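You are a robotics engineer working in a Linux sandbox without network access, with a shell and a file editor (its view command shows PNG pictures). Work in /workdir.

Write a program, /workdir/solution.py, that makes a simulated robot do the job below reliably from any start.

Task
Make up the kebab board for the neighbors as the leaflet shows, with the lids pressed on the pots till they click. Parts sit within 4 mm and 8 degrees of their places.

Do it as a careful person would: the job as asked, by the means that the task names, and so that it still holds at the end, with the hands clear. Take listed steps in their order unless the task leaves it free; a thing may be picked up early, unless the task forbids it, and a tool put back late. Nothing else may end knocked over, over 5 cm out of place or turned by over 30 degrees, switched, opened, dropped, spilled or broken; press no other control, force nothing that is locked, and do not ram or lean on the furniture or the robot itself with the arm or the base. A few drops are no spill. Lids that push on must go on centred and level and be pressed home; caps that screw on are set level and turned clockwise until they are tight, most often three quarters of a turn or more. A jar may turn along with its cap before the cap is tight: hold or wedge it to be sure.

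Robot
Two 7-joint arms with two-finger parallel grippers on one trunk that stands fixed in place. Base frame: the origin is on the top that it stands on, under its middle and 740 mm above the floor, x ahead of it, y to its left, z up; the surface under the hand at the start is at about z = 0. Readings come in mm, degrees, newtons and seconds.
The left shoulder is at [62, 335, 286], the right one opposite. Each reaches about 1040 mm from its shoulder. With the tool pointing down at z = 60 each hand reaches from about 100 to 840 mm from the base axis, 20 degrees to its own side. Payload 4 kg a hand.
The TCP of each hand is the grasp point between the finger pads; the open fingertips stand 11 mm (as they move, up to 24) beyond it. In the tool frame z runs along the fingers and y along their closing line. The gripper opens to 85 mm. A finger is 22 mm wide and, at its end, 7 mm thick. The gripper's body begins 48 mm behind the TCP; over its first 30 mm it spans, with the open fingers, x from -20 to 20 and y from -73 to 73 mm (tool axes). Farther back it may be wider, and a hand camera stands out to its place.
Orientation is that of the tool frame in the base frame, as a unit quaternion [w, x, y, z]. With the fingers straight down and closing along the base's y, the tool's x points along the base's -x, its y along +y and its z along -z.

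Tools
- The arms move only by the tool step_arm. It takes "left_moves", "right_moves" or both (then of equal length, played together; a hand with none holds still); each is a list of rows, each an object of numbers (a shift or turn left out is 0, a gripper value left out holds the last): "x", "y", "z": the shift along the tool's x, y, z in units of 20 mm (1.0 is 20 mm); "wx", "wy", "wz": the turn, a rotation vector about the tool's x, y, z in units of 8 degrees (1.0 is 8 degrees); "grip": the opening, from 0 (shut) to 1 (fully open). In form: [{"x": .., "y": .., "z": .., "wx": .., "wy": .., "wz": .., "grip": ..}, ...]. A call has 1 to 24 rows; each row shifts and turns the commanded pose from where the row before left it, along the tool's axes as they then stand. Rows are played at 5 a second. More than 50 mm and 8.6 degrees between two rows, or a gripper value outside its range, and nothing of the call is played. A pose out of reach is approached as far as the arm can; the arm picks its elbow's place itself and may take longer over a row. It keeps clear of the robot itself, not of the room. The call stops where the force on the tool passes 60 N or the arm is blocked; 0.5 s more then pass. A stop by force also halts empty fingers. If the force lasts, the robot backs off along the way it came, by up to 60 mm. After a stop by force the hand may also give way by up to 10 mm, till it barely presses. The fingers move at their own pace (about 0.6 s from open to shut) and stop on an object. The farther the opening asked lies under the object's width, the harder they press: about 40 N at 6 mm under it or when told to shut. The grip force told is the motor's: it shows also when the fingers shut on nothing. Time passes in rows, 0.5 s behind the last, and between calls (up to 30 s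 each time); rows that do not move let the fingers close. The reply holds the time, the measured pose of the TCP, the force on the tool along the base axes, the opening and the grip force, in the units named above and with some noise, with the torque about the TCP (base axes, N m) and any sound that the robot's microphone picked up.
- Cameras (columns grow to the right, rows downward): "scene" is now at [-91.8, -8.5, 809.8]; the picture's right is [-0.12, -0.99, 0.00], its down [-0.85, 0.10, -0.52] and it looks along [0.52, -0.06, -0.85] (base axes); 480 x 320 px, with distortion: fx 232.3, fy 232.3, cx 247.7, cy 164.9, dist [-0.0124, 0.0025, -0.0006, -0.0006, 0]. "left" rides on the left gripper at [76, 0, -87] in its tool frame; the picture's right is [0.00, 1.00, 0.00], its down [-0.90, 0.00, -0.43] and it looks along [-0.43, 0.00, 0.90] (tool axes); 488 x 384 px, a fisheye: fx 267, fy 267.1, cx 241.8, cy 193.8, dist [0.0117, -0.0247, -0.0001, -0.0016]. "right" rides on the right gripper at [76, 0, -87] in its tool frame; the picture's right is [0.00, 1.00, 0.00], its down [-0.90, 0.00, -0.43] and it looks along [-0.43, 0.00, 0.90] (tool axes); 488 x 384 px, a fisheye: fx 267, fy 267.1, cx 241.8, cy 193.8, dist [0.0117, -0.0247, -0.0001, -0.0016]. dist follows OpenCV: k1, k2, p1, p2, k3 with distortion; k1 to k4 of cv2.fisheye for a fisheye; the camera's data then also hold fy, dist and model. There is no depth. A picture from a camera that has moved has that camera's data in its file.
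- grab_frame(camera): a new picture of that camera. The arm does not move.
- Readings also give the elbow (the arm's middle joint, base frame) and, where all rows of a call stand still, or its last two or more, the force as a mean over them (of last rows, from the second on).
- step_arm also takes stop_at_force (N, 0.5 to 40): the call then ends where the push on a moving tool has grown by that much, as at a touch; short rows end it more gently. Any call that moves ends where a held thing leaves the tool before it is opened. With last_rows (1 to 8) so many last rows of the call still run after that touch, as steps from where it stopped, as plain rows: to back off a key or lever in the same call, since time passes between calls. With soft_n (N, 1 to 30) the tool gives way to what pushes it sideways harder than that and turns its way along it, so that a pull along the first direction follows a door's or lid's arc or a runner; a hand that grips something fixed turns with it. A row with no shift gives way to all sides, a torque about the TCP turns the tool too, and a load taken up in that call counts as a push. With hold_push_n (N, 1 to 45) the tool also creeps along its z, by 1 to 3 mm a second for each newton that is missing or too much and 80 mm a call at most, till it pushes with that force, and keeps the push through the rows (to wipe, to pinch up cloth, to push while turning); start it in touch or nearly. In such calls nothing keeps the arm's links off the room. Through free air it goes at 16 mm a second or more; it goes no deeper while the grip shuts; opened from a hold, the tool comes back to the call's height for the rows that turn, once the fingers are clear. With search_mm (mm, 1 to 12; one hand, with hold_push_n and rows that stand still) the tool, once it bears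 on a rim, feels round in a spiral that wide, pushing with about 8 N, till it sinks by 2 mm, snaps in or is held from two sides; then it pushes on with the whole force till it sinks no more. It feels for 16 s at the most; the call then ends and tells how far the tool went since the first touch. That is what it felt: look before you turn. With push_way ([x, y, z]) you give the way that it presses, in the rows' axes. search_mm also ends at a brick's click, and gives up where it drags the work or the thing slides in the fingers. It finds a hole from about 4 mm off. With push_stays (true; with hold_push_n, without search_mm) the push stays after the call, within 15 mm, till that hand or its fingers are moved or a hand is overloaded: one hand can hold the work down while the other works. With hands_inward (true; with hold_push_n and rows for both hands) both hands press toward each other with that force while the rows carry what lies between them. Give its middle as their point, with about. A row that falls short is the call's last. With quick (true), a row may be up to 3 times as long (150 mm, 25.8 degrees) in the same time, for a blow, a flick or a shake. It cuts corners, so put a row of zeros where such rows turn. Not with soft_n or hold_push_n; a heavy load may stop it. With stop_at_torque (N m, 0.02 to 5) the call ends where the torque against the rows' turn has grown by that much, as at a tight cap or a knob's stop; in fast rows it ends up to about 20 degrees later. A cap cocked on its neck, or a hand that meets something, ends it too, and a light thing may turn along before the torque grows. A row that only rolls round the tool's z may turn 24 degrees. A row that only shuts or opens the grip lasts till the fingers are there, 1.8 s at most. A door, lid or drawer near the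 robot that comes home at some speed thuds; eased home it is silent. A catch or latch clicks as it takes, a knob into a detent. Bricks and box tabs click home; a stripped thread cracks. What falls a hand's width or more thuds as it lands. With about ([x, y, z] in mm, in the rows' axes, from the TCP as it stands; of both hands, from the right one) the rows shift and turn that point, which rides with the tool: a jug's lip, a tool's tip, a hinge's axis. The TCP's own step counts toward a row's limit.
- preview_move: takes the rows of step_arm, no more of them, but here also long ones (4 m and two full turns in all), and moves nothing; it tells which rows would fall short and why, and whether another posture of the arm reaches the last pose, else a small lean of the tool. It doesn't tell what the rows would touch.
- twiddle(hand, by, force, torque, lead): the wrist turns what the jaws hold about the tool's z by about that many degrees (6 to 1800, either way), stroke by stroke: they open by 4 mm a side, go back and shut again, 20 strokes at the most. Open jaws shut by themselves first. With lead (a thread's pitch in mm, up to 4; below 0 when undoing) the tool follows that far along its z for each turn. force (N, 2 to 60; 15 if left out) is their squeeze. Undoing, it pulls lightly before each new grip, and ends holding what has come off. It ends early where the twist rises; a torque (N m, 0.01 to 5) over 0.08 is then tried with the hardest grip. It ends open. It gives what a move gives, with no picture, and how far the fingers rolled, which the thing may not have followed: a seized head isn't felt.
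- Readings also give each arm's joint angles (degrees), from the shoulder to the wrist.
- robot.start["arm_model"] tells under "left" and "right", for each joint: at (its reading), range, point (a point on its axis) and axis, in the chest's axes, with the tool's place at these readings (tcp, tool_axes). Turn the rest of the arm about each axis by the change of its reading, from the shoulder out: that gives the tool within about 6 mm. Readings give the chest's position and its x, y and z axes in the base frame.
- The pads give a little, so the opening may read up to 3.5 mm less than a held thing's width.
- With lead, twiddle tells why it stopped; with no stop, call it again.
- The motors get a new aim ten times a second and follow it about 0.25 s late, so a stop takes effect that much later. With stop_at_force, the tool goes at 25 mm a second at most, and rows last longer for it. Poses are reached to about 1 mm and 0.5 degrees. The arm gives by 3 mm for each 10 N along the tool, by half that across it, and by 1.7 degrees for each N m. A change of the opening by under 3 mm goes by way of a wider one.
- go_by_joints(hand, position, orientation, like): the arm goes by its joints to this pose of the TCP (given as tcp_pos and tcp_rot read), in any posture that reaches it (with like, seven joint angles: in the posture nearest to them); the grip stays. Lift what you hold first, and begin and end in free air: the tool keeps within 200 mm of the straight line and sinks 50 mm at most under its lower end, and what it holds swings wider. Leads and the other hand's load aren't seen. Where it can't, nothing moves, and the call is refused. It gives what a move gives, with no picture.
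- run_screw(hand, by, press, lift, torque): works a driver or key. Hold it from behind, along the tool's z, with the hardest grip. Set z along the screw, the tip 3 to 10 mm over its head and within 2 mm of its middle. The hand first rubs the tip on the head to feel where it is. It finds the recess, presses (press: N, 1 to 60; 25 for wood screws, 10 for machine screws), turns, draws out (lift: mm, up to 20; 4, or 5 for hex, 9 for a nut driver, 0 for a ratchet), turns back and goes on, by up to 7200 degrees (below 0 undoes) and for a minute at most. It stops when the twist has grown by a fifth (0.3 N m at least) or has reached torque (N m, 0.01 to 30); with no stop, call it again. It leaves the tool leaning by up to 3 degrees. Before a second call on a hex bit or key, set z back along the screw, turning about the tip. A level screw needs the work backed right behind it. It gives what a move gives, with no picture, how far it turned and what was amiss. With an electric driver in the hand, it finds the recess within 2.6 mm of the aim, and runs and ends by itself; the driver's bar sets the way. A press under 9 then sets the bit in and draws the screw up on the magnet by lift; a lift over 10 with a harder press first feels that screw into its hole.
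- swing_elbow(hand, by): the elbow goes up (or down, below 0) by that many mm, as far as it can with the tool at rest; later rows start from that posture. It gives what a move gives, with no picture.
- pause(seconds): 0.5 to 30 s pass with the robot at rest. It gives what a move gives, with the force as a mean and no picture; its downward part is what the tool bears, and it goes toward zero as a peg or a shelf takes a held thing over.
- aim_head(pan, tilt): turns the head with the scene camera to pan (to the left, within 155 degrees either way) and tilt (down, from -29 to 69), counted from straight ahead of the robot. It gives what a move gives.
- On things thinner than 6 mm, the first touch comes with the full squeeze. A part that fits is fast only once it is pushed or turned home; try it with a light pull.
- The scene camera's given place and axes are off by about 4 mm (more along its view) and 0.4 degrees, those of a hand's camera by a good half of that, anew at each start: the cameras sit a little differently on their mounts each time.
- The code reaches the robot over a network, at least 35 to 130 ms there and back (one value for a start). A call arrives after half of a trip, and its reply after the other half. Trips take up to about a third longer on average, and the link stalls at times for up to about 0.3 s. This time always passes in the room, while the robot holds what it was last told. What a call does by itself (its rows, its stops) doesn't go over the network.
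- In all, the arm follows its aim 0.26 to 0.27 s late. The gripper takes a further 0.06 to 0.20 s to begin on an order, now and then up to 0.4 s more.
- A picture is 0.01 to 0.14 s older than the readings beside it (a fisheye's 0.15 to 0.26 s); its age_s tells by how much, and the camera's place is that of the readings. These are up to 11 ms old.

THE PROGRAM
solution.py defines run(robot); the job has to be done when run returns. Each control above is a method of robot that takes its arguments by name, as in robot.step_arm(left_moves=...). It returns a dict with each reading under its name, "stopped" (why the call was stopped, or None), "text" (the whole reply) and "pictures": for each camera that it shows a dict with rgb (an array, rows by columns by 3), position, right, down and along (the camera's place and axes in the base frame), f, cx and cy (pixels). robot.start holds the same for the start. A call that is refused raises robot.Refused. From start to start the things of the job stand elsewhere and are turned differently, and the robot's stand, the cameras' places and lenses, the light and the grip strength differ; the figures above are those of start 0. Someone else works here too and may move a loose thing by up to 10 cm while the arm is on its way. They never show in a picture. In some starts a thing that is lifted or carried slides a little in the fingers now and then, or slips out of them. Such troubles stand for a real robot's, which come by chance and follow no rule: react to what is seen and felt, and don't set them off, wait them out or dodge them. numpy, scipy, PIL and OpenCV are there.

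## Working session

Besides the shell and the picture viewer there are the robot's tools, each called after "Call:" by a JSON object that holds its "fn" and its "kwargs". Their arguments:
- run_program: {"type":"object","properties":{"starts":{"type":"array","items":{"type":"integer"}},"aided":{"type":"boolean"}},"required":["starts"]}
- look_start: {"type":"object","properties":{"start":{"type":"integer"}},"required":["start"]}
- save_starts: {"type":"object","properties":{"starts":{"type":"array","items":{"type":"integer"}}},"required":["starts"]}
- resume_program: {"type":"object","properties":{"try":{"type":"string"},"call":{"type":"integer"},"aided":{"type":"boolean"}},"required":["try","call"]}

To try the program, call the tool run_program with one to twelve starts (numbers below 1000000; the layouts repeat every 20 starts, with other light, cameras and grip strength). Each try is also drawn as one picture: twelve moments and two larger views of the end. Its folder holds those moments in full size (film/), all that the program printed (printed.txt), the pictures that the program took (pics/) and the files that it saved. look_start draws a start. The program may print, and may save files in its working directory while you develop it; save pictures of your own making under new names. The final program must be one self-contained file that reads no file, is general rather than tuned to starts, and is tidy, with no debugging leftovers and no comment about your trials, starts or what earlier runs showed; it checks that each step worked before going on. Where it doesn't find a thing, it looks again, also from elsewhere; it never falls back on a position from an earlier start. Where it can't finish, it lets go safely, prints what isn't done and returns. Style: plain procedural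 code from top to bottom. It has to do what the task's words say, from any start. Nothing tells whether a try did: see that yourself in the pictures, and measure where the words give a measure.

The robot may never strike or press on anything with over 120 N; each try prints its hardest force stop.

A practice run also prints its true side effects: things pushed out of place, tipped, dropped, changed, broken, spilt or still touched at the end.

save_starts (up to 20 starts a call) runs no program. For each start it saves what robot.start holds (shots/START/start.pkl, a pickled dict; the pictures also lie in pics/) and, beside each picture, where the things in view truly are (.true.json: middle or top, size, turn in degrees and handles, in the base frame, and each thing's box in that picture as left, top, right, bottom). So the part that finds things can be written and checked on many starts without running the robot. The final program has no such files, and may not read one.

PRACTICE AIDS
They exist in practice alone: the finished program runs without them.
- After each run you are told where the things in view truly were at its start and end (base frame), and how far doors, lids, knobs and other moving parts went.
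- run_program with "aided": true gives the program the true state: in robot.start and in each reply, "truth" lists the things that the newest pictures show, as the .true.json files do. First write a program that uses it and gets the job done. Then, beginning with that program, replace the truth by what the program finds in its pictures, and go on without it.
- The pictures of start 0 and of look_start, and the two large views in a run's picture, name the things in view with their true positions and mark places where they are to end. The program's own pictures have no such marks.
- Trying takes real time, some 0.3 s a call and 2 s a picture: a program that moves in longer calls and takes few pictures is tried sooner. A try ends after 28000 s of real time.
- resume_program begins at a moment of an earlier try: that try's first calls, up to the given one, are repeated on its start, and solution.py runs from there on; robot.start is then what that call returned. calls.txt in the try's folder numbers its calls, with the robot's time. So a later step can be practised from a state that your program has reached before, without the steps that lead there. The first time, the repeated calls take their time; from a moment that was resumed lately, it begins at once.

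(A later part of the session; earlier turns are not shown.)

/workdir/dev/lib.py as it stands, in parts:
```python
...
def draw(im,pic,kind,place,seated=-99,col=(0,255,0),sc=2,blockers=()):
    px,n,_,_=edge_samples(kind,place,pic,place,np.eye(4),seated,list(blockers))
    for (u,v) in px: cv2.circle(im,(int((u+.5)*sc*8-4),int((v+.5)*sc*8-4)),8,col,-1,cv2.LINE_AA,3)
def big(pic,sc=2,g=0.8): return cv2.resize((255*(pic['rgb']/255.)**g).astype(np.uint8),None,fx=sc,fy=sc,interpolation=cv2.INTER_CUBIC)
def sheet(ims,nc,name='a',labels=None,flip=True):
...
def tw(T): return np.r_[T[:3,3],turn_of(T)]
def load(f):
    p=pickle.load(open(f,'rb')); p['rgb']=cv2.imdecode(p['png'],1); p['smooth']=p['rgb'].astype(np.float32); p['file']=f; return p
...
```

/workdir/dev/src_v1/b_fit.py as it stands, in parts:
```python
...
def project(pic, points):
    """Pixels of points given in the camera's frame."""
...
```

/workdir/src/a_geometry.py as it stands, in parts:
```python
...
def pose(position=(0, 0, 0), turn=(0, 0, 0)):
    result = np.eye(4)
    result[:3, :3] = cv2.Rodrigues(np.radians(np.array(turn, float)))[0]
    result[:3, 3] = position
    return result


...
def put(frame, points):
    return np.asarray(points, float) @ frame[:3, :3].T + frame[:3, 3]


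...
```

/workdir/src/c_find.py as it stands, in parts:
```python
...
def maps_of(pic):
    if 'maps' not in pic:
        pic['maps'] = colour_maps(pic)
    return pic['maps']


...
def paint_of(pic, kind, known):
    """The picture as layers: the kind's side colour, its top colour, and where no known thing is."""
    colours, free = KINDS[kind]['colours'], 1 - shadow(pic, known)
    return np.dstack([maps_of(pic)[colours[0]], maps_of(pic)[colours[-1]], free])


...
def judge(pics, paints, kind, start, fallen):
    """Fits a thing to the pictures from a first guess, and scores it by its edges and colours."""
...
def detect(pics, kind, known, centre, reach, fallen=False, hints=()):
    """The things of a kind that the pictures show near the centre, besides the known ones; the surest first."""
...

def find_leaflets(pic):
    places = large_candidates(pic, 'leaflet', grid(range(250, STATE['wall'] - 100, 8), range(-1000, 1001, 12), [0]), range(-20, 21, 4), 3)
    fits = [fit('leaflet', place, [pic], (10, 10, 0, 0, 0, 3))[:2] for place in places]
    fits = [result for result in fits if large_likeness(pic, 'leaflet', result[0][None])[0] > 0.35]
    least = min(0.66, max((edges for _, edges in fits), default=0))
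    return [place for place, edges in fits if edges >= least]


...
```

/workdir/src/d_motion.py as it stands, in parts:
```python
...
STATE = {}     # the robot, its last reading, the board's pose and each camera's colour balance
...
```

```bash
cd /workdir && awk '/STEP 7/,0' runs/017_start27/log.txt | cut -c1-200 | grep "choose\|feel\|grasp\|handed" | tail -n +22 | head -50; ls runs/017_start27 | head -20; cat dev/show.py dev/sheet.py
```

```text
[598 t1177 p127]   feel touch [-12.7 -26.  -20.6] at [409.   15.8 232.7] F [0.3, 0.4, 0.5]
[601 t1180 p127]   grasp -> False gap 85.2
[601 t1180 p127]  handed -> None
[604 t1192 p127]   feel touch [  0.    0.  -96.9] at [ 444.4 -336.6   36.2] F [-0.2, -0.3, 0.1]
[619 t1213 p131]   choose tzatziki(F) [ 448. -335.   24.] t83 y-154 e0.71 c0.94 cost 22 right lean 1 w 49 RELAY 17
[628 t1237 p133]   feel free [  1.4   0.2 -36.1] at [ 447.2 -335.1   37.3] F [0.6, 0.5, 0.5]
[629 t1239 p133]   grasp -> True gap 51.7
[643 t1265 p136]   feel touch [  4.6 -18.2 -30.3] at [395.6  14.  241.6] F [0.3, -0.2, 1.2]
[646 t1268 p136]   grasp -> False gap 85.2
[657 t1281 p139]   feel touch [  2.3 -19.9 -30.6] at [396.3  12.8 240.6] F [-0.1, 0.3, 1.1]
[660 t1284 p139]   grasp -> False gap 85.1
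[671 t1296 p142]   feel touch [  4.5 -18.8 -29.7] at [398.7  11.8 237.2] F [-1.1, 0.2, 0.3]
[674 t1299 p142]   grasp -> False gap 85.0
[674 t1299 p142]  handed -> None
[677 t1314 p142]   feel touch [  0.    0.  -96.8] at [ 447.8 -334.1   37.5] F [-1.1, 0.1, 1.2]
[692 t1339 p146]   choose tzatziki(F) [ 451. -333.   25.] t82 y27 e0.72 c0.91 cost 22 right lean 0 w 49 RELAY 18
[701 t1362 p148]   feel free [  0.4  -1.8 -35.4] at [ 452.4 -333.7   35.4] F [-0.7, -0.5, -0.4]
[702 t1363 p148]   grasp -> True gap 50.9
[716 t1385 p151]   feel touch [-14.1 -26.5 -19.8] at [410.6  21.4 235.8] F [1.1, 0.0, -1.1]
[719 t1389 p151]   grasp -> False gap 85.4
[730 t1401 p154]   feel touch [-12.9 -27.  -20.7] at [409.1  18.7 231.8] F [-0.8, 1.3, -0.4]
[733 t1404 p154]   grasp -> False gap 85.1
[744 t1416 p157]   feel touch [-13.  -27.6 -19.1] at [411.   15.4 230.9] F [0.6, 1.1, -0.6]
[747 t1419 p157]   grasp -> False gap 85.2
[747 t1419 p157]  handed -> None
[750 t1430 p157]   feel touch [  0.    0.  -95.6] at [ 451.8 -335.1   35.9] F [0.2, 0.1, 0.7]
[765 t1453 p161]   choose tzatziki(F) [ 452. -333.   25.] t82 y-150 e0.70 c0.91 cost 24 right lean 6 w 49 RELAY 18
[774 t1477 p163]   feel free [  3.3   2.1 -35.3] at [ 451.5 -333.    37.1] F [-0.9, 0.3, 1.1]
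[775 t1478 p163]   grasp -> True gap 51.2
[789 t1505 p166]   feel touch [  5.8 -20.6 -29.6] at [396.1  14.7 240.8] F [-0.4, 0.5, 0.5]
[792 t1508 p166]   grasp -> False gap 84.8
[803 t1520 p169]   feel touch [  4.8 -18.4 -30.2] at [397.7  13.5 238.3] F [0.3, 0.9, 0.8]
[806 t1523 p169]   grasp -> False gap 85.1
[817 t1536 p172]   feel touch [  3.9 -19.  -30.4] at [398.7  13.  236.7] F [-0.4, 0.8, 0.1]
[820 t1539 p172]   grasp -> False gap 85.2
[820 t1539 p172]  handed -> None
[823 t1554 p172]   feel touch [  0.    0.  -97.5] at [ 450.6 -333.4   38.1] F [-0.7, 0.5, 1.4]
[840 t1588 p176]   choose tzatziki(F) [ 451. -334.   24.] t82 y27 e0.71 c0.93 cost 22 right lean 6 w 49 RELAY 17
[849 t1611 p178]   feel free [  3.4   2.  -35.6] at [ 450.8 -333.9   36.5] F [0.6, -0.4, 0.0]
[850 t1612 p178]   grasp -> True gap 50.8
[864 t1638 p181]   feel touch [  2.3 -20.8 -29.1] at [328.6  16.2 272.6] F [0.2, 1.3, 0.9]
[867 t1642 p181]   grasp -> False gap 85.4
[878 t1654 p184]   feel touch [  2.2 -21.4 -28.6] at [328.8  13.9 269.1] F [-0.2, 0.9, 0.2]
[881 t1657 p184]   grasp -> False gap 85.1
[892 t1669 p187]   feel touch [  0.8 -21.1 -28.4] at [329.   12.1 267.7] F [-1.4, 1.5, 1.6]
[895 t1672 p187]   grasp -> False gap 85.1
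[895 t1672 p187]  handed -> None
[898 t1688 p187]   feel touch [  0.    0.  -96.4] at [ 450.2 -334.9   36.6] F [0.1, -0.6, 0.8]
[913 t1712 p191]   choose tzatziki(F) [ 452. -333.   25.] t82 y-148 e0.70 c0.87 cost 23 right lean 5 w 49 RELAY 19
[922 t1734 p193]   feel free [  2.4   1.7 -35.6] at [ 450.4 -334.1   37.2] F [0.2, -0.1, -0.3]
calls.pkl
calls.txt
film
film.png
log.txt
p000.pkl
p001.pkl
p002.pkl
p003.pkl
p004.pkl
p005.pkl
p006.pkl
p007.pkl
p008.pkl
p009.pkl
p010.pkl
p011.pkl
p012.pkl
p013.pkl
p014.pkl
import sys,pickle,cv2,numpy as np
d=sys.argv[1]; sc=float(sys.argv[2]); nc=int(sys.argv[3]); names=sys.argv[4:]
ims=[]
for n in names:
    if n.endswith('.png'): im=cv2.imread(f'{d}/{n}')
    else: im=pickle.load(open(f'{d}/{n}.pkl','rb'))['pic']['rgb'][:,:,::-1]
    if im.shape[0]==384: im=im[::-1,::-1]
    c=np.zeros((384,488,3),np.uint8); c[:im.shape[0],:im.shape[1]]=im[:384,:488]
    im=cv2.resize(c,None,fx=sc,fy=sc,interpolation=cv2.INTER_CUBIC)
    cv2.putText(im,n[-16:],(5,15),0,0.5,(0,255,255),1); ims.append(im)
while len(ims)%nc: ims.append(ims[0]*0)
cv2.imwrite('out/a.png',np.vstack([np.hstack(ims[i:i+nc]) for i in range(0,len(ims),nc)]))
import pickle, cv2, numpy as np, json
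for cam in ['scene','left','right']:
    for g in range(5):
        ims=[]
        for s in range(g*4,g*4+4):
            st=pickle.load(open(f'shots/{s}/start.pkl','rb'))
            im=st['pictures'][cam]['rgb'][:,:,::-1].copy()
            im=cv2.resize(im,None,fx=2,fy=2,interpolation=cv2.INTER_CUBIC)
            cv2.putText(im,str(s),(10,30),0,1,(0,255,255),2)
            ims.append(im)
        cv2.imwrite(f'out/sheet_{cam}_{g}.png',np.vstack([np.hstack(ims[:2]),np.hstack(ims[2:])]))
for s in range(20):
    T={}
    for cam in ['scene','left','right']:
        for t in json.load(open(f'shots/{s}/pics/000_{cam}.true.json'))['things']:
            T[(t['name'],tuple(t['centre']))]=t
    st=pickle.load(open(f'shots/{s}/start.pkl','rb'))
    print('---',s,st['left_tcp_pos'],st['right_tcp_pos'],st['head pan, tilt'],st['pictures']['scene']['position'],st['chest position'])
    for k in sorted(T):
        t=T[k]; print('  ',t['name'],t['centre'],t['size'],t['yaw'],t['tilt'],t['foot_top_z'])
```

```bash
cd /workdir && cat > dev/sp.py <<'E'
exec(open('/workdir/dev/lib.py').read())
d=sys.argv[1]; sc=float(sys.argv[2]); nc=int(sys.argv[3]); ns=sys.argv[4:]
ims=[big(load(f'/workdir/runs/{d}/p{int(n):03d}.pkl'),sc) for n in ns]
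sheet(ims,nc,'a',[f'{d} p{n}' for n in ns])
E
python3 dev/sp.py 017_start27 1.5 2 103 104 105 106
```

```text
(no output)
```

View /workdir/out/a.png

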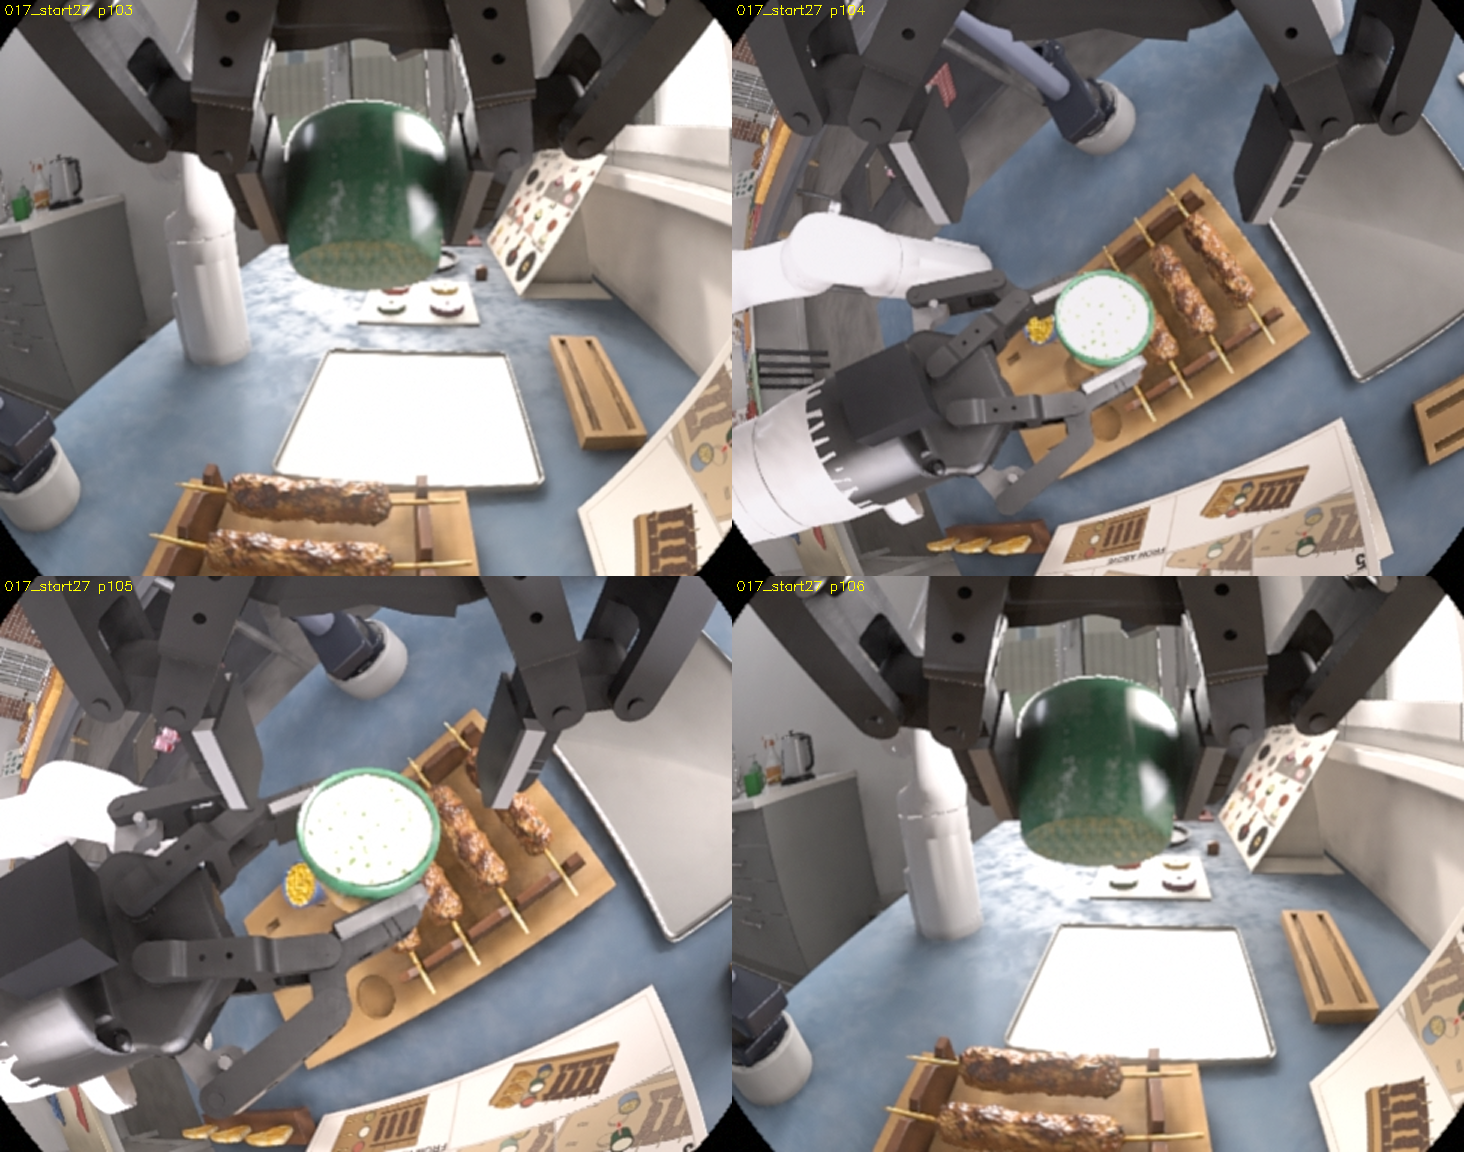

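```bash
cd /workdir && cat > dev/sp2.py <<'E'
exec(open('/workdir/dev/lib.py').read())
sc=float(sys.argv[1]); nc=int(sys.argv[2]); ns=[a.split(':') for a in sys.argv[3:]]
ims=[big(load(glob.glob(f'/workdir/runs/{r}_start{s}/p{int(n):03d}.pkl')[0]),sc) for r,s,n in ns]
sheet(ims,nc,'a',[' '.join(n) for n in ns])
E
python3 dev/sp2.py 1.2 3 017:26:28 017:26:29 017:26:30 017:25:15 017:25:37 017:25:41
```

```text
(no output)
```

View /workdir/out/a.png

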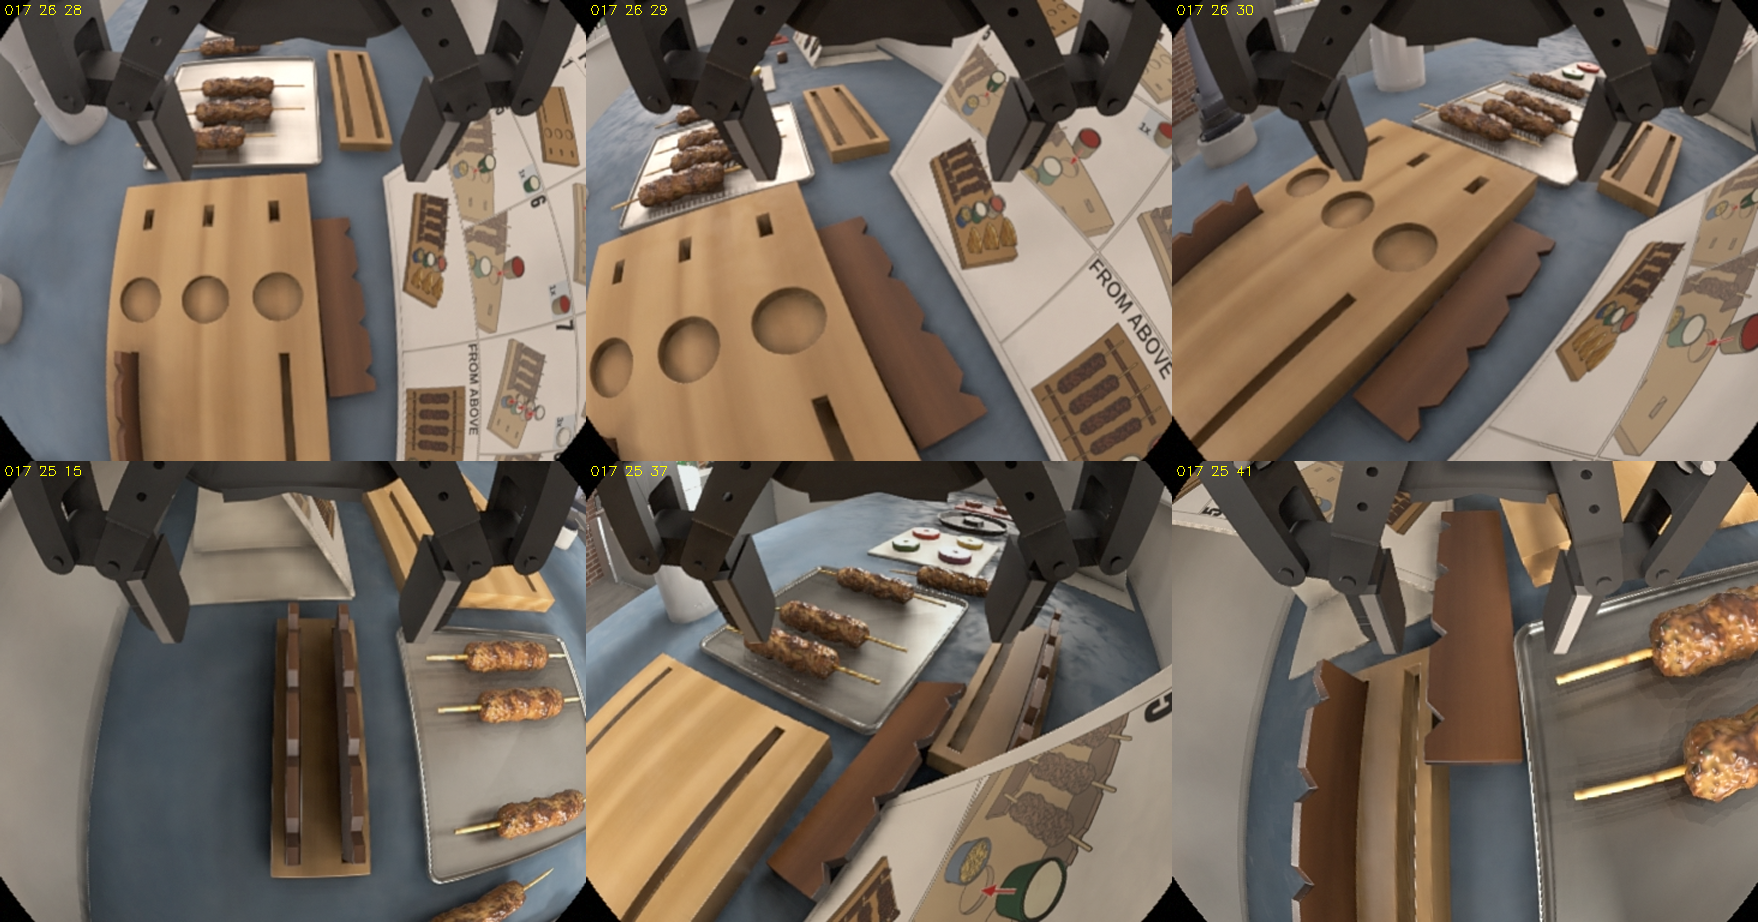

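```bash
cd /workdir && ls runs | sed 's/_start.*//' | uniq -c | tr '\n' ' '; echo; for d in runs/0{09,10,11,12,13,14,15,16,17}_*; do [ -f $d/log.txt ] && grep -H -i "slip\|left the\|leaves\|lost" $d/log.txt | grep -v "pick/play" | cut -c1-200 | sed 's/runs.//; s/.log.txt//' ; done | grep -v "^017.*LOST\|^01[34].*LOST" | head -60
```

```text
      1 002       1 003       1 004       1 005       1 006       2 007       9 008       9 009       3 010       1 011       3 012      10 013       2 014       8 015       2 016       6 017 
012_start1:[74 t134 p17] deliver/travel/fly !! stopped (left hand): the held thing left the tool; the commanded pose is now the measured one
013_start1:[325 t447 p65] deliver/travel/fly !! stopped (right hand): the held thing left the tool; the commanded pose is now the measured one
013_start1:[365 t507 p74] GAVE UP lost
013_start6:[277 t422 p54] pick/pick/withdraw !! stopped in row 3 (left hand): the held thing left the tool; the commanded pose is now the measured one
013_start6:[292 t467 p58] GAVE UP lost
013_start8:[259 t385 p52] deliver/travel/fly !! stopped (right hand): the held thing left the tool; the commanded pose is now the measured one
013_start8:[272 t406 p56] GAVE UP lost
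```

```bash
cd /workdir && python3 - <<'E'
import pickle,glob,os
for d in sorted(glob.glob('runs/01[2-7]_*')):
    f=d+'/calls.pkl'
    if not os.path.exists(f): print(d,'-'); continue
    L=pickle.load(open(f,'rb')); out=[]
    for c in L:
        e=' '.join(c['ex'])
        if 'left the tool' in e: out.append((c['n'],'/'.join(c['stack'][2:6]),[round(x) for x in c['r']['t':'t']] if 0 else round(c['r']['t'])))
    log=open(d+'/log.txt').read()
    print(d,len(L),'steps',log.count('STEP '),'drops',log.count('DROPPED'),out)
E
grep -B8 "held thing left" runs/012_start1/log.txt runs/013_start*/log.txt | grep "STEP\|choose\|held thing" | cut -c1-170
```

```text
runs/012_start0 375 steps 14 drops 0 []
runs/012_start1 60 steps 2 drops 0 [(74, 'do_step/deliver/travel/fly', 135)]
runs/012_start2 39 steps 1 drops 0 []
runs/013_start1 358 steps 15 drops 0 [(325, 'do_step/deliver/travel/fly', 450)]
runs/013_start10 368 steps 14 drops 0 []
runs/013_start2 364 steps 15 drops 0 []
runs/013_start3 357 steps 15 drops 0 []
runs/013_start4 360 steps 15 drops 0 []
runs/013_start5 381 steps 15 drops 0 []
runs/013_start6 367 steps 14 drops 0 [(277, 'do_step/pick/pick/withdraw', 423)]
runs/013_start7 392 steps 14 drops 0 []
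runs/013_start8 350 steps 14 drops 0 [(259, 'do_step/deliver/travel/fly', 388)]
runs/013_start9 359 steps 15 drops 0 []
runs/014_start2 182 steps 0 drops 0 []
runs/014_start3 190 steps 0 drops 0 []
runs/015_start11 265 steps 0 drops 0 []
runs/015_start12 275 steps 0 drops 0 []
runs/015_start13 278 steps 0 drops 0 []
runs/015_start14 274 steps 0 drops 0 []
runs/015_start15 269 steps 0 drops 0 []
runs/015_start16 279 steps 0 drops 0 []
runs/015_start17 265 steps 0 drops 0 []
runs/015_start18 265 steps 0 drops 0 []
runs/016_start20 409 steps 15 drops 0 []
runs/016_start21 398 steps 15 drops 0 []
runs/017_start22 563 steps 15 drops 4 []
runs/017_start23 669 steps 16 drops 6 []
runs/017_start24 596 steps 15 drops 7 []
runs/017_start25 349 steps 2 drops 1 []
runs/017_start26 208 steps 2 drops 2 []
runs/017_start27 1133 steps 8 drops 3 []
runs/012_start1/log.txt-[62 t120 p15] STEP 1 rest
runs/012_start1/log.txt:[74 t134 p17] deliver/travel/fly !! stopped (left hand): the held thing left the tool; the commanded pose is now the measured one
runs/013_start1/log.txt-[313 t432 p63] STEP 10 lid
runs/013_start1/log.txt:[325 t447 p65] deliver/travel/fly !! stopped (right hand): the held thing left the tool; the commanded pose is now the measured one
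runs/013_start6/log.txt-[263 t395 p52] STEP 8 harissa
runs/013_start6/log.txt:[277 t422 p54] pick/pick/withdraw !! stopped in row 3 (left hand): the held thing left the tool; the commanded pose is now the measured one
runs/013_start8/log.txt-[245 t364 p50] STEP 7 tzatziki
runs/013_start8/log.txt:[259 t385 p52] deliver/travel/fly !! stopped (right hand): the held thing left the tool; the commanded pose is now the measured one
```

```bash
cd /workdir && cat dev/f2.py; cat > dev/m1.py <<'E'
exec(open('/workdir/dev/lib.py').read())
pics=[load(f'/workdir/runs/017_start24/p{n}.pkl') for n in (124,125,126)]
STATE.update(balance=pics[0]['white'],wall=pics[0]['wall'],leaflets=pics[0]['leaflets'])
known=pics[0]['things']
r=detect(pics,'pita',known,np.array([449.9,-709.4,50.4]),70,True)
for t in r: print(tw(t['pose']),t['edges'],t['colours'],t['score'])
paints=[paint_of(p,'pita',known) for p in pics]
T=r[0]['pose']
best=None
for turn in (100,110,120,130,140,-100,-110,-120,-130,-140):
  for z in (3,6,9,12):
    c=pose((0,0,z),(0,turn,0))@pose((0,0,-z))
    t=judge(pics,paints,'pita',T@c,True); print(turn,z,'%.2f %.2f'%(t['edges'],t['colours']),t['pose'][:3,3],tw(inv(T)@t['pose']))
    if best is None or t['score']>best['score']: best=t
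ims=[]
for P in (T,best['pose']):
  for p in pics:
    im=big(p,2); draw(im,p,'pita',P); u,v=(project(p,put(inv(p['eye']),P[:3,3]))*2).astype(int); ims.append(im[max(v-200,0):v+200,max(u-200,0):u+200])
sheet(ims,3)
E
python3 dev/m1.py
```

```text
exec(open('/workdir/dev/lib.py').read())
from multiprocessing import Pool
cv2.setNumThreads(1)
C=pickle.load(open('out/cases.pkl','rb'))
def known_of(ps,c):
    T={(t['name'],tuple(t['centre'])):t for p in ps for t in p['truth'] if t['name'] in NAMES and t['name'] not in('serving board','leaflet')}.values()
    return [dict(kind=NAMES[t['name']],pose=tpose(t)) for t in T if norm(t['centre']-c['c'])>3 and (t['tilt']<8 or t['name']=='lamb kebab')]
def one(i):
    c=C[i]; ps=[load(f) for f in c['views']]; k=c['kind']; STATE.update(balance=ps[0]['white'],wall=750); t0=time.time()
    known=known_of(ps,c); R=[]
    R=[(t['score'],t['edges'],t['colours'],0,t['pose']) for t in detect(ps,k,known,c['c']+(15,-10,0),70,True)]
    if not R: print(i,k,'none'); return None
    _,e,l,s,F=R[0]; tilt=angle(F[:3,2],np.array([0,0,1.])); err=norm(F[:3,3]-c['c'])
    bad=err>3.5 or (k!='kebab' and abs(tilt-c['tilt'])>6)
    oth=[r for r in R if apart(r[4],F)>6 or k!='kebab' and angle(r[4][:3,2],F[:3,2])>20]
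    print('%2d %-8s n%d err %.1f tilt %3.0f/%3d e %.2f l %.2f  next e %.2f l %.2f t%.0f %s'%(i,k,len(ps),err,tilt,c['tilt'],e,l,*(oth[0][1:3] if oth else (0,0)),time.time()-t0,'BAD' if bad else ''),flush=True)
    return i,F,bad
ids=[i for i,c in enumerate(C) if c['views'] and (len(sys.argv)<2 or c['kind'] in sys.argv[1].split(',') or str(i) in sys.argv[1].split(','))]
with Pool(2) as P: R=P.map(one,sorted(ids,key=lambda i:C[i]['kind']),1)
ims=[];lab=[]
for r in R:
    if r and r[2]:
        i,F,_=r
        for f in C[i]['views'][:2]:
            p=load(f); sc=1 if C[i]['kind'] in('rest','kebab') else 1.6; im=big(p,sc); draw(im,p,C[i]['kind'],F,-99,sc=sc); u,v=(project(p,put(inv(p['eye']),C[i]['c']))+.5)*sc
            ims.append(cv2.getRectSubPix(im,(270,270),(u,v))); lab.append(str(i))
if ims: sheet(ims[:24],6,labels=lab)
[ 448.55 -692.79   48.8    44.94  -42.16   83.37] 0.6956007503817359 0.9640583964232858 0.6789334127698123
100 3 0.43 0.69 [ 448.95 -695.71   46.39] [-3.63 -0.34  1.07  0.19 99.09  1.67]
100 6 0.48 0.82 [ 449.76 -710.36   48.72] [ -9.97  -0.65  14.5   -1.67 103.36  -2.77]
100 9 0.48 0.84 [ 449.41 -709.28   48.34] [ -9.67  -0.35  13.39  -0.1  112.03   0.97]
100 12 0.50 0.86 [ 448.87 -711.22   46.76] [-12.07   0.23  14.09  -0.39 105.65   0.43]
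110 3 0.45 0.88 [ 449.43 -707.89   48.91] [ -8.42  -0.4   12.56  -0.1  115.12   1.7 ]
110 6 0.47 0.84 [ 449.37 -708.77   47.85] [ -9.79  -0.33  12.69  -0.39 112.36   1.51]
110 9 0.49 0.84 [ 449.35 -709.52   48.38] [ -9.77  -0.28  13.61  -0.2  112.38   0.87]
110 12 0.49 0.84 [ 449.18 -710.08   48.89] [ -9.67  -0.08  14.35  -0.85 112.     0.54]
120 3 0.46 0.82 [ 448.71 -704.35   51.72] [ -4.1    0.26  11.19   0.05 124.18   0.14]
120 6 0.48 0.90 [ 449.31 -706.25   53.65] [ -3.58  -0.25  13.87  -0.73 121.2    1.66]
120 9 0.47 0.86 [ 449.37 -709.97   49.42] [ -9.17  -0.26  14.57  -0.28 118.64   1.27]
120 12 0.46 0.85 [ 449.36 -710.54   49.39] [ -9.52  -0.24  15.02  -0.87 119.23   1.44]
130 3 0.47 0.86 [ 448.91 -704.79   52.03] [ -4.09   0.08  11.74  -0.18 125.79   0.71]
130 6 0.49 0.83 [ 448.87 -704.45   51.82] [ -4.07   0.1   11.34   0.17 127.45   0.46]
130 9 0.49 0.81 [ 449.01 -712.1    54.28] [ -6.35   0.25  19.05   0.13 137.14  -0.22]
130 12 0.49 0.82 [ 449.92 -712.84   54.61] [ -6.5   -0.63  19.88  -1.66 138.31  -4.13]
140 3 0.44 0.75 [ 451.23 -706.56   48.56] [ -7.97  -2.24  11.33   0.86 136.07  -6.63]
140 6 0.49 0.83 [ 449.16 -712.75   54.11] [ -6.86   0.12  19.49   0.24 138.91   0.26]
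140 9 0.49 0.82 [ 450.04 -712.17   54.18] [ -6.47  -0.78  19.08  -1.35 137.83  -3.99]
140 12 0.49 0.83 [ 449.13 -713.14   54.3 ] [ -6.92   0.16  19.92   0.17 139.1    0.1 ]
-100 3 0.49 0.75 [ 448.93 -693.59   51.51] [   1.79   -0.31    2.21   -0.34 -112.33   -1.25]
-100 6 0.46 0.81 [ 448.79 -700.72   65.24] [   9.12    0.3    15.82    0.15 -102.91   -0.39]
-100 9 0.46 0.81 [ 448.73 -700.8    65.57] [   9.35    0.35   16.07    0.17 -103.48   -0.19]
-100 12 0.46 0.81 [ 448.75 -700.82   65.57] [   9.33    0.34   16.09    0.12 -103.51   -0.19]
-110 3 0.51 0.79 [ 448.81 -695.94   56.32] [   4.44   -0.03    6.85   -0.2  -112.91   -0.86]
-110 6 0.57 0.90 [ 448.95 -698.58   61.34] [   7.1    -0.01   11.85    1.03 -114.96   -0.03]
-110 9 0.56 0.90 [ 448.88 -698.7    61.53] [   7.19    0.08   12.06    0.77 -114.75   -0.04]
-110 12 0.58 0.93 [ 448.46 -700.44   64.52] [   8.68    0.6    15.17    0.51 -115.09    0.74]
-120 3 0.54 0.89 [ 449.31 -697.85   60.84] [   7.1    -0.39   10.99   -0.29 -115.96    1.95]
-120 6 0.58 0.92 [ 448.71 -700.34   64.3 ] [   8.55    0.35   14.97    0.54 -115.41    0.28]
-120 9 0.55 0.93 [ 449.17 -699.64   64.55] [   9.15   -0.14   14.55   -0.28 -115.91    1.52]
-120 12 0.57 0.91 [ 448.74 -700.15   64.68] [   8.98    0.31   15.03    0.45 -115.53    0.3 ]
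-130 3 0.51 0.81 [ 450.46 -693.02   54.7 ] [   4.73   -1.8     3.58   -2.91 -116.67    4.5 ]
-130 6 0.49 0.89 [ 448.91 -699.5    65.08] [   9.67    0.13   14.72    2.05 -121.57   -0.12]
-130 9 0.48 0.91 [ 448.85 -699.18   65.43] [  10.14    0.19   14.66    1.86 -122.18   -0.1 ]
-130 12 0.46 0.88 [ 448.52 -700.17   67.59] [  11.37    0.59   16.68    0.73 -123.95   -0.04]
-140 3 0.43 0.61 [ 448.1  -694.77   57.3 ] [   5.92    0.65    6.41    1.96 -144.      0.84]
-140 6 0.43 0.71 [ 450.56 -700.73   60.77] [   5.41   -1.55   13.37   -0.04 -140.      4.43]
-140 9 0.45 0.78 [ 449.68 -705.29   65.86] [   7.05   -0.45   19.97   -1.49 -140.46    3.11]
-140 12 0.46 0.77 [ 449.68 -705.26   66.22] [   7.36   -0.44   20.14   -1.65 -140.38    3.77]
```

View /workdir/out/a.png

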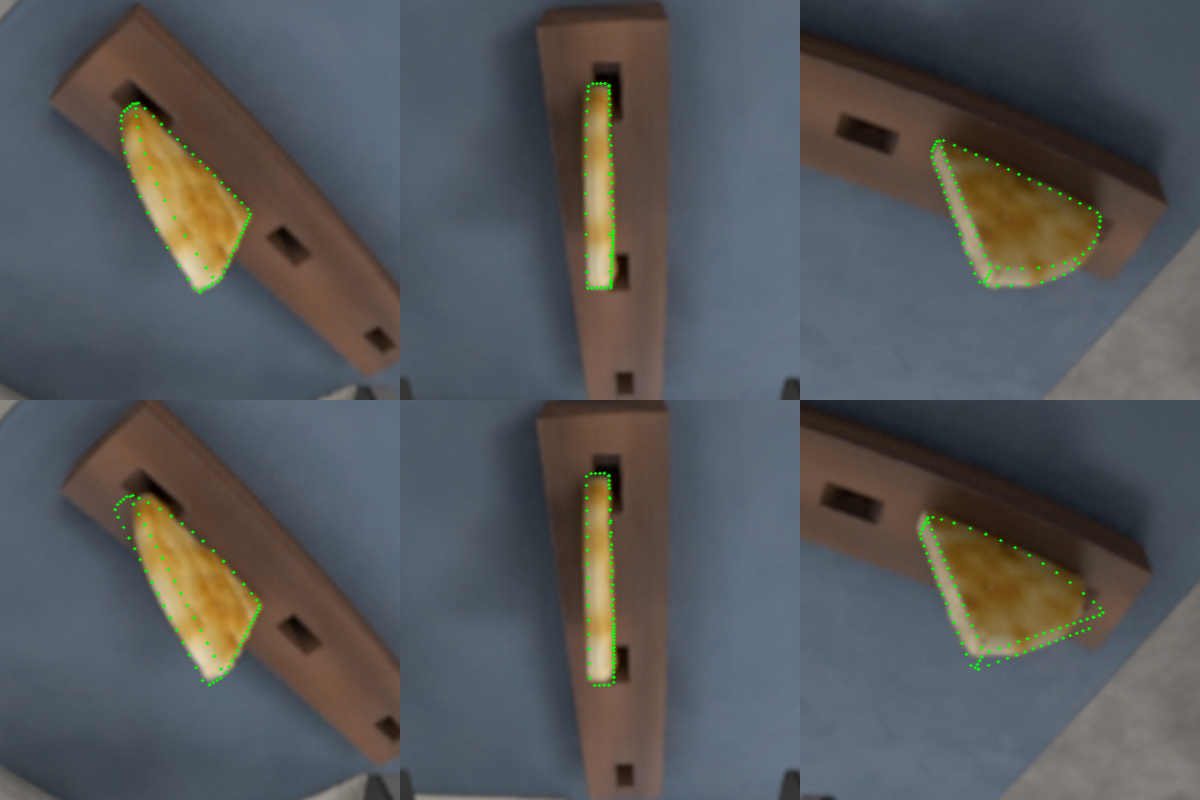

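```bash
cd /workdir && cat > dev/m2.py <<'E'
exec(open('/workdir/dev/lib.py').read())
ims=[]
for n in (15,29,34,45):
    p=load(f'/workdir/runs/017_start25/p{n:03d}.pkl')
    STATE.update(balance=p['white'],wall=p['wall'],leaflets=p['leaflets'])
    known=[t for t in p['things'] if t['kind']!='rest']+[dict(kind='board',pose=p['board'])]
    hints=[t['pose'] for t in p['things'] if t['kind']=='rest' and not t['fallen']]
    eye=p['eye'][:3,3]
    r=detect([p],'rest',known,eye,1.1*eye[2],hints=hints)
    print(n,p['stack'][-2:],[(t['pose'][:3,3].round(),'%.2f %.2f %.2f %.2f'%(t['edges'],t['colours'],t['seen'],t['score'])) for t in r])
    ims+=[big(p,1),np.repeat((maps_of(p)['walnut']*255).astype(np.uint8)[...,None],3,2)]
sheet(ims,4)
E
python3 dev/m2.py
```

```text
15 ['pick', 'pick'] [(array([466., 372.,  31.]), '0.75 0.68 1.00 0.59'), (array([506., 371.,  31.]), '0.80 0.22 1.00 0.39')]
29 ['pick', 'pick'] [(array([466., 372.,  31.]), '0.75 0.70 1.00 0.60'), (array([506., 371.,  31.]), '0.79 0.23 1.00 0.38')]
34 ['pick', 'pick'] [(array([506., 371.,  31.]), '0.73 0.74 1.00 0.60'), (array([466., 372.,  31.]), '0.77 0.54 1.00 0.53')]
45 ['pick', 'pick'] [(array([506., 371.,  31.]), '0.77 0.52 1.00 0.52'), (array([418., 256.,  31.]), '0.41 0.48 0.76 0.27')]
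```

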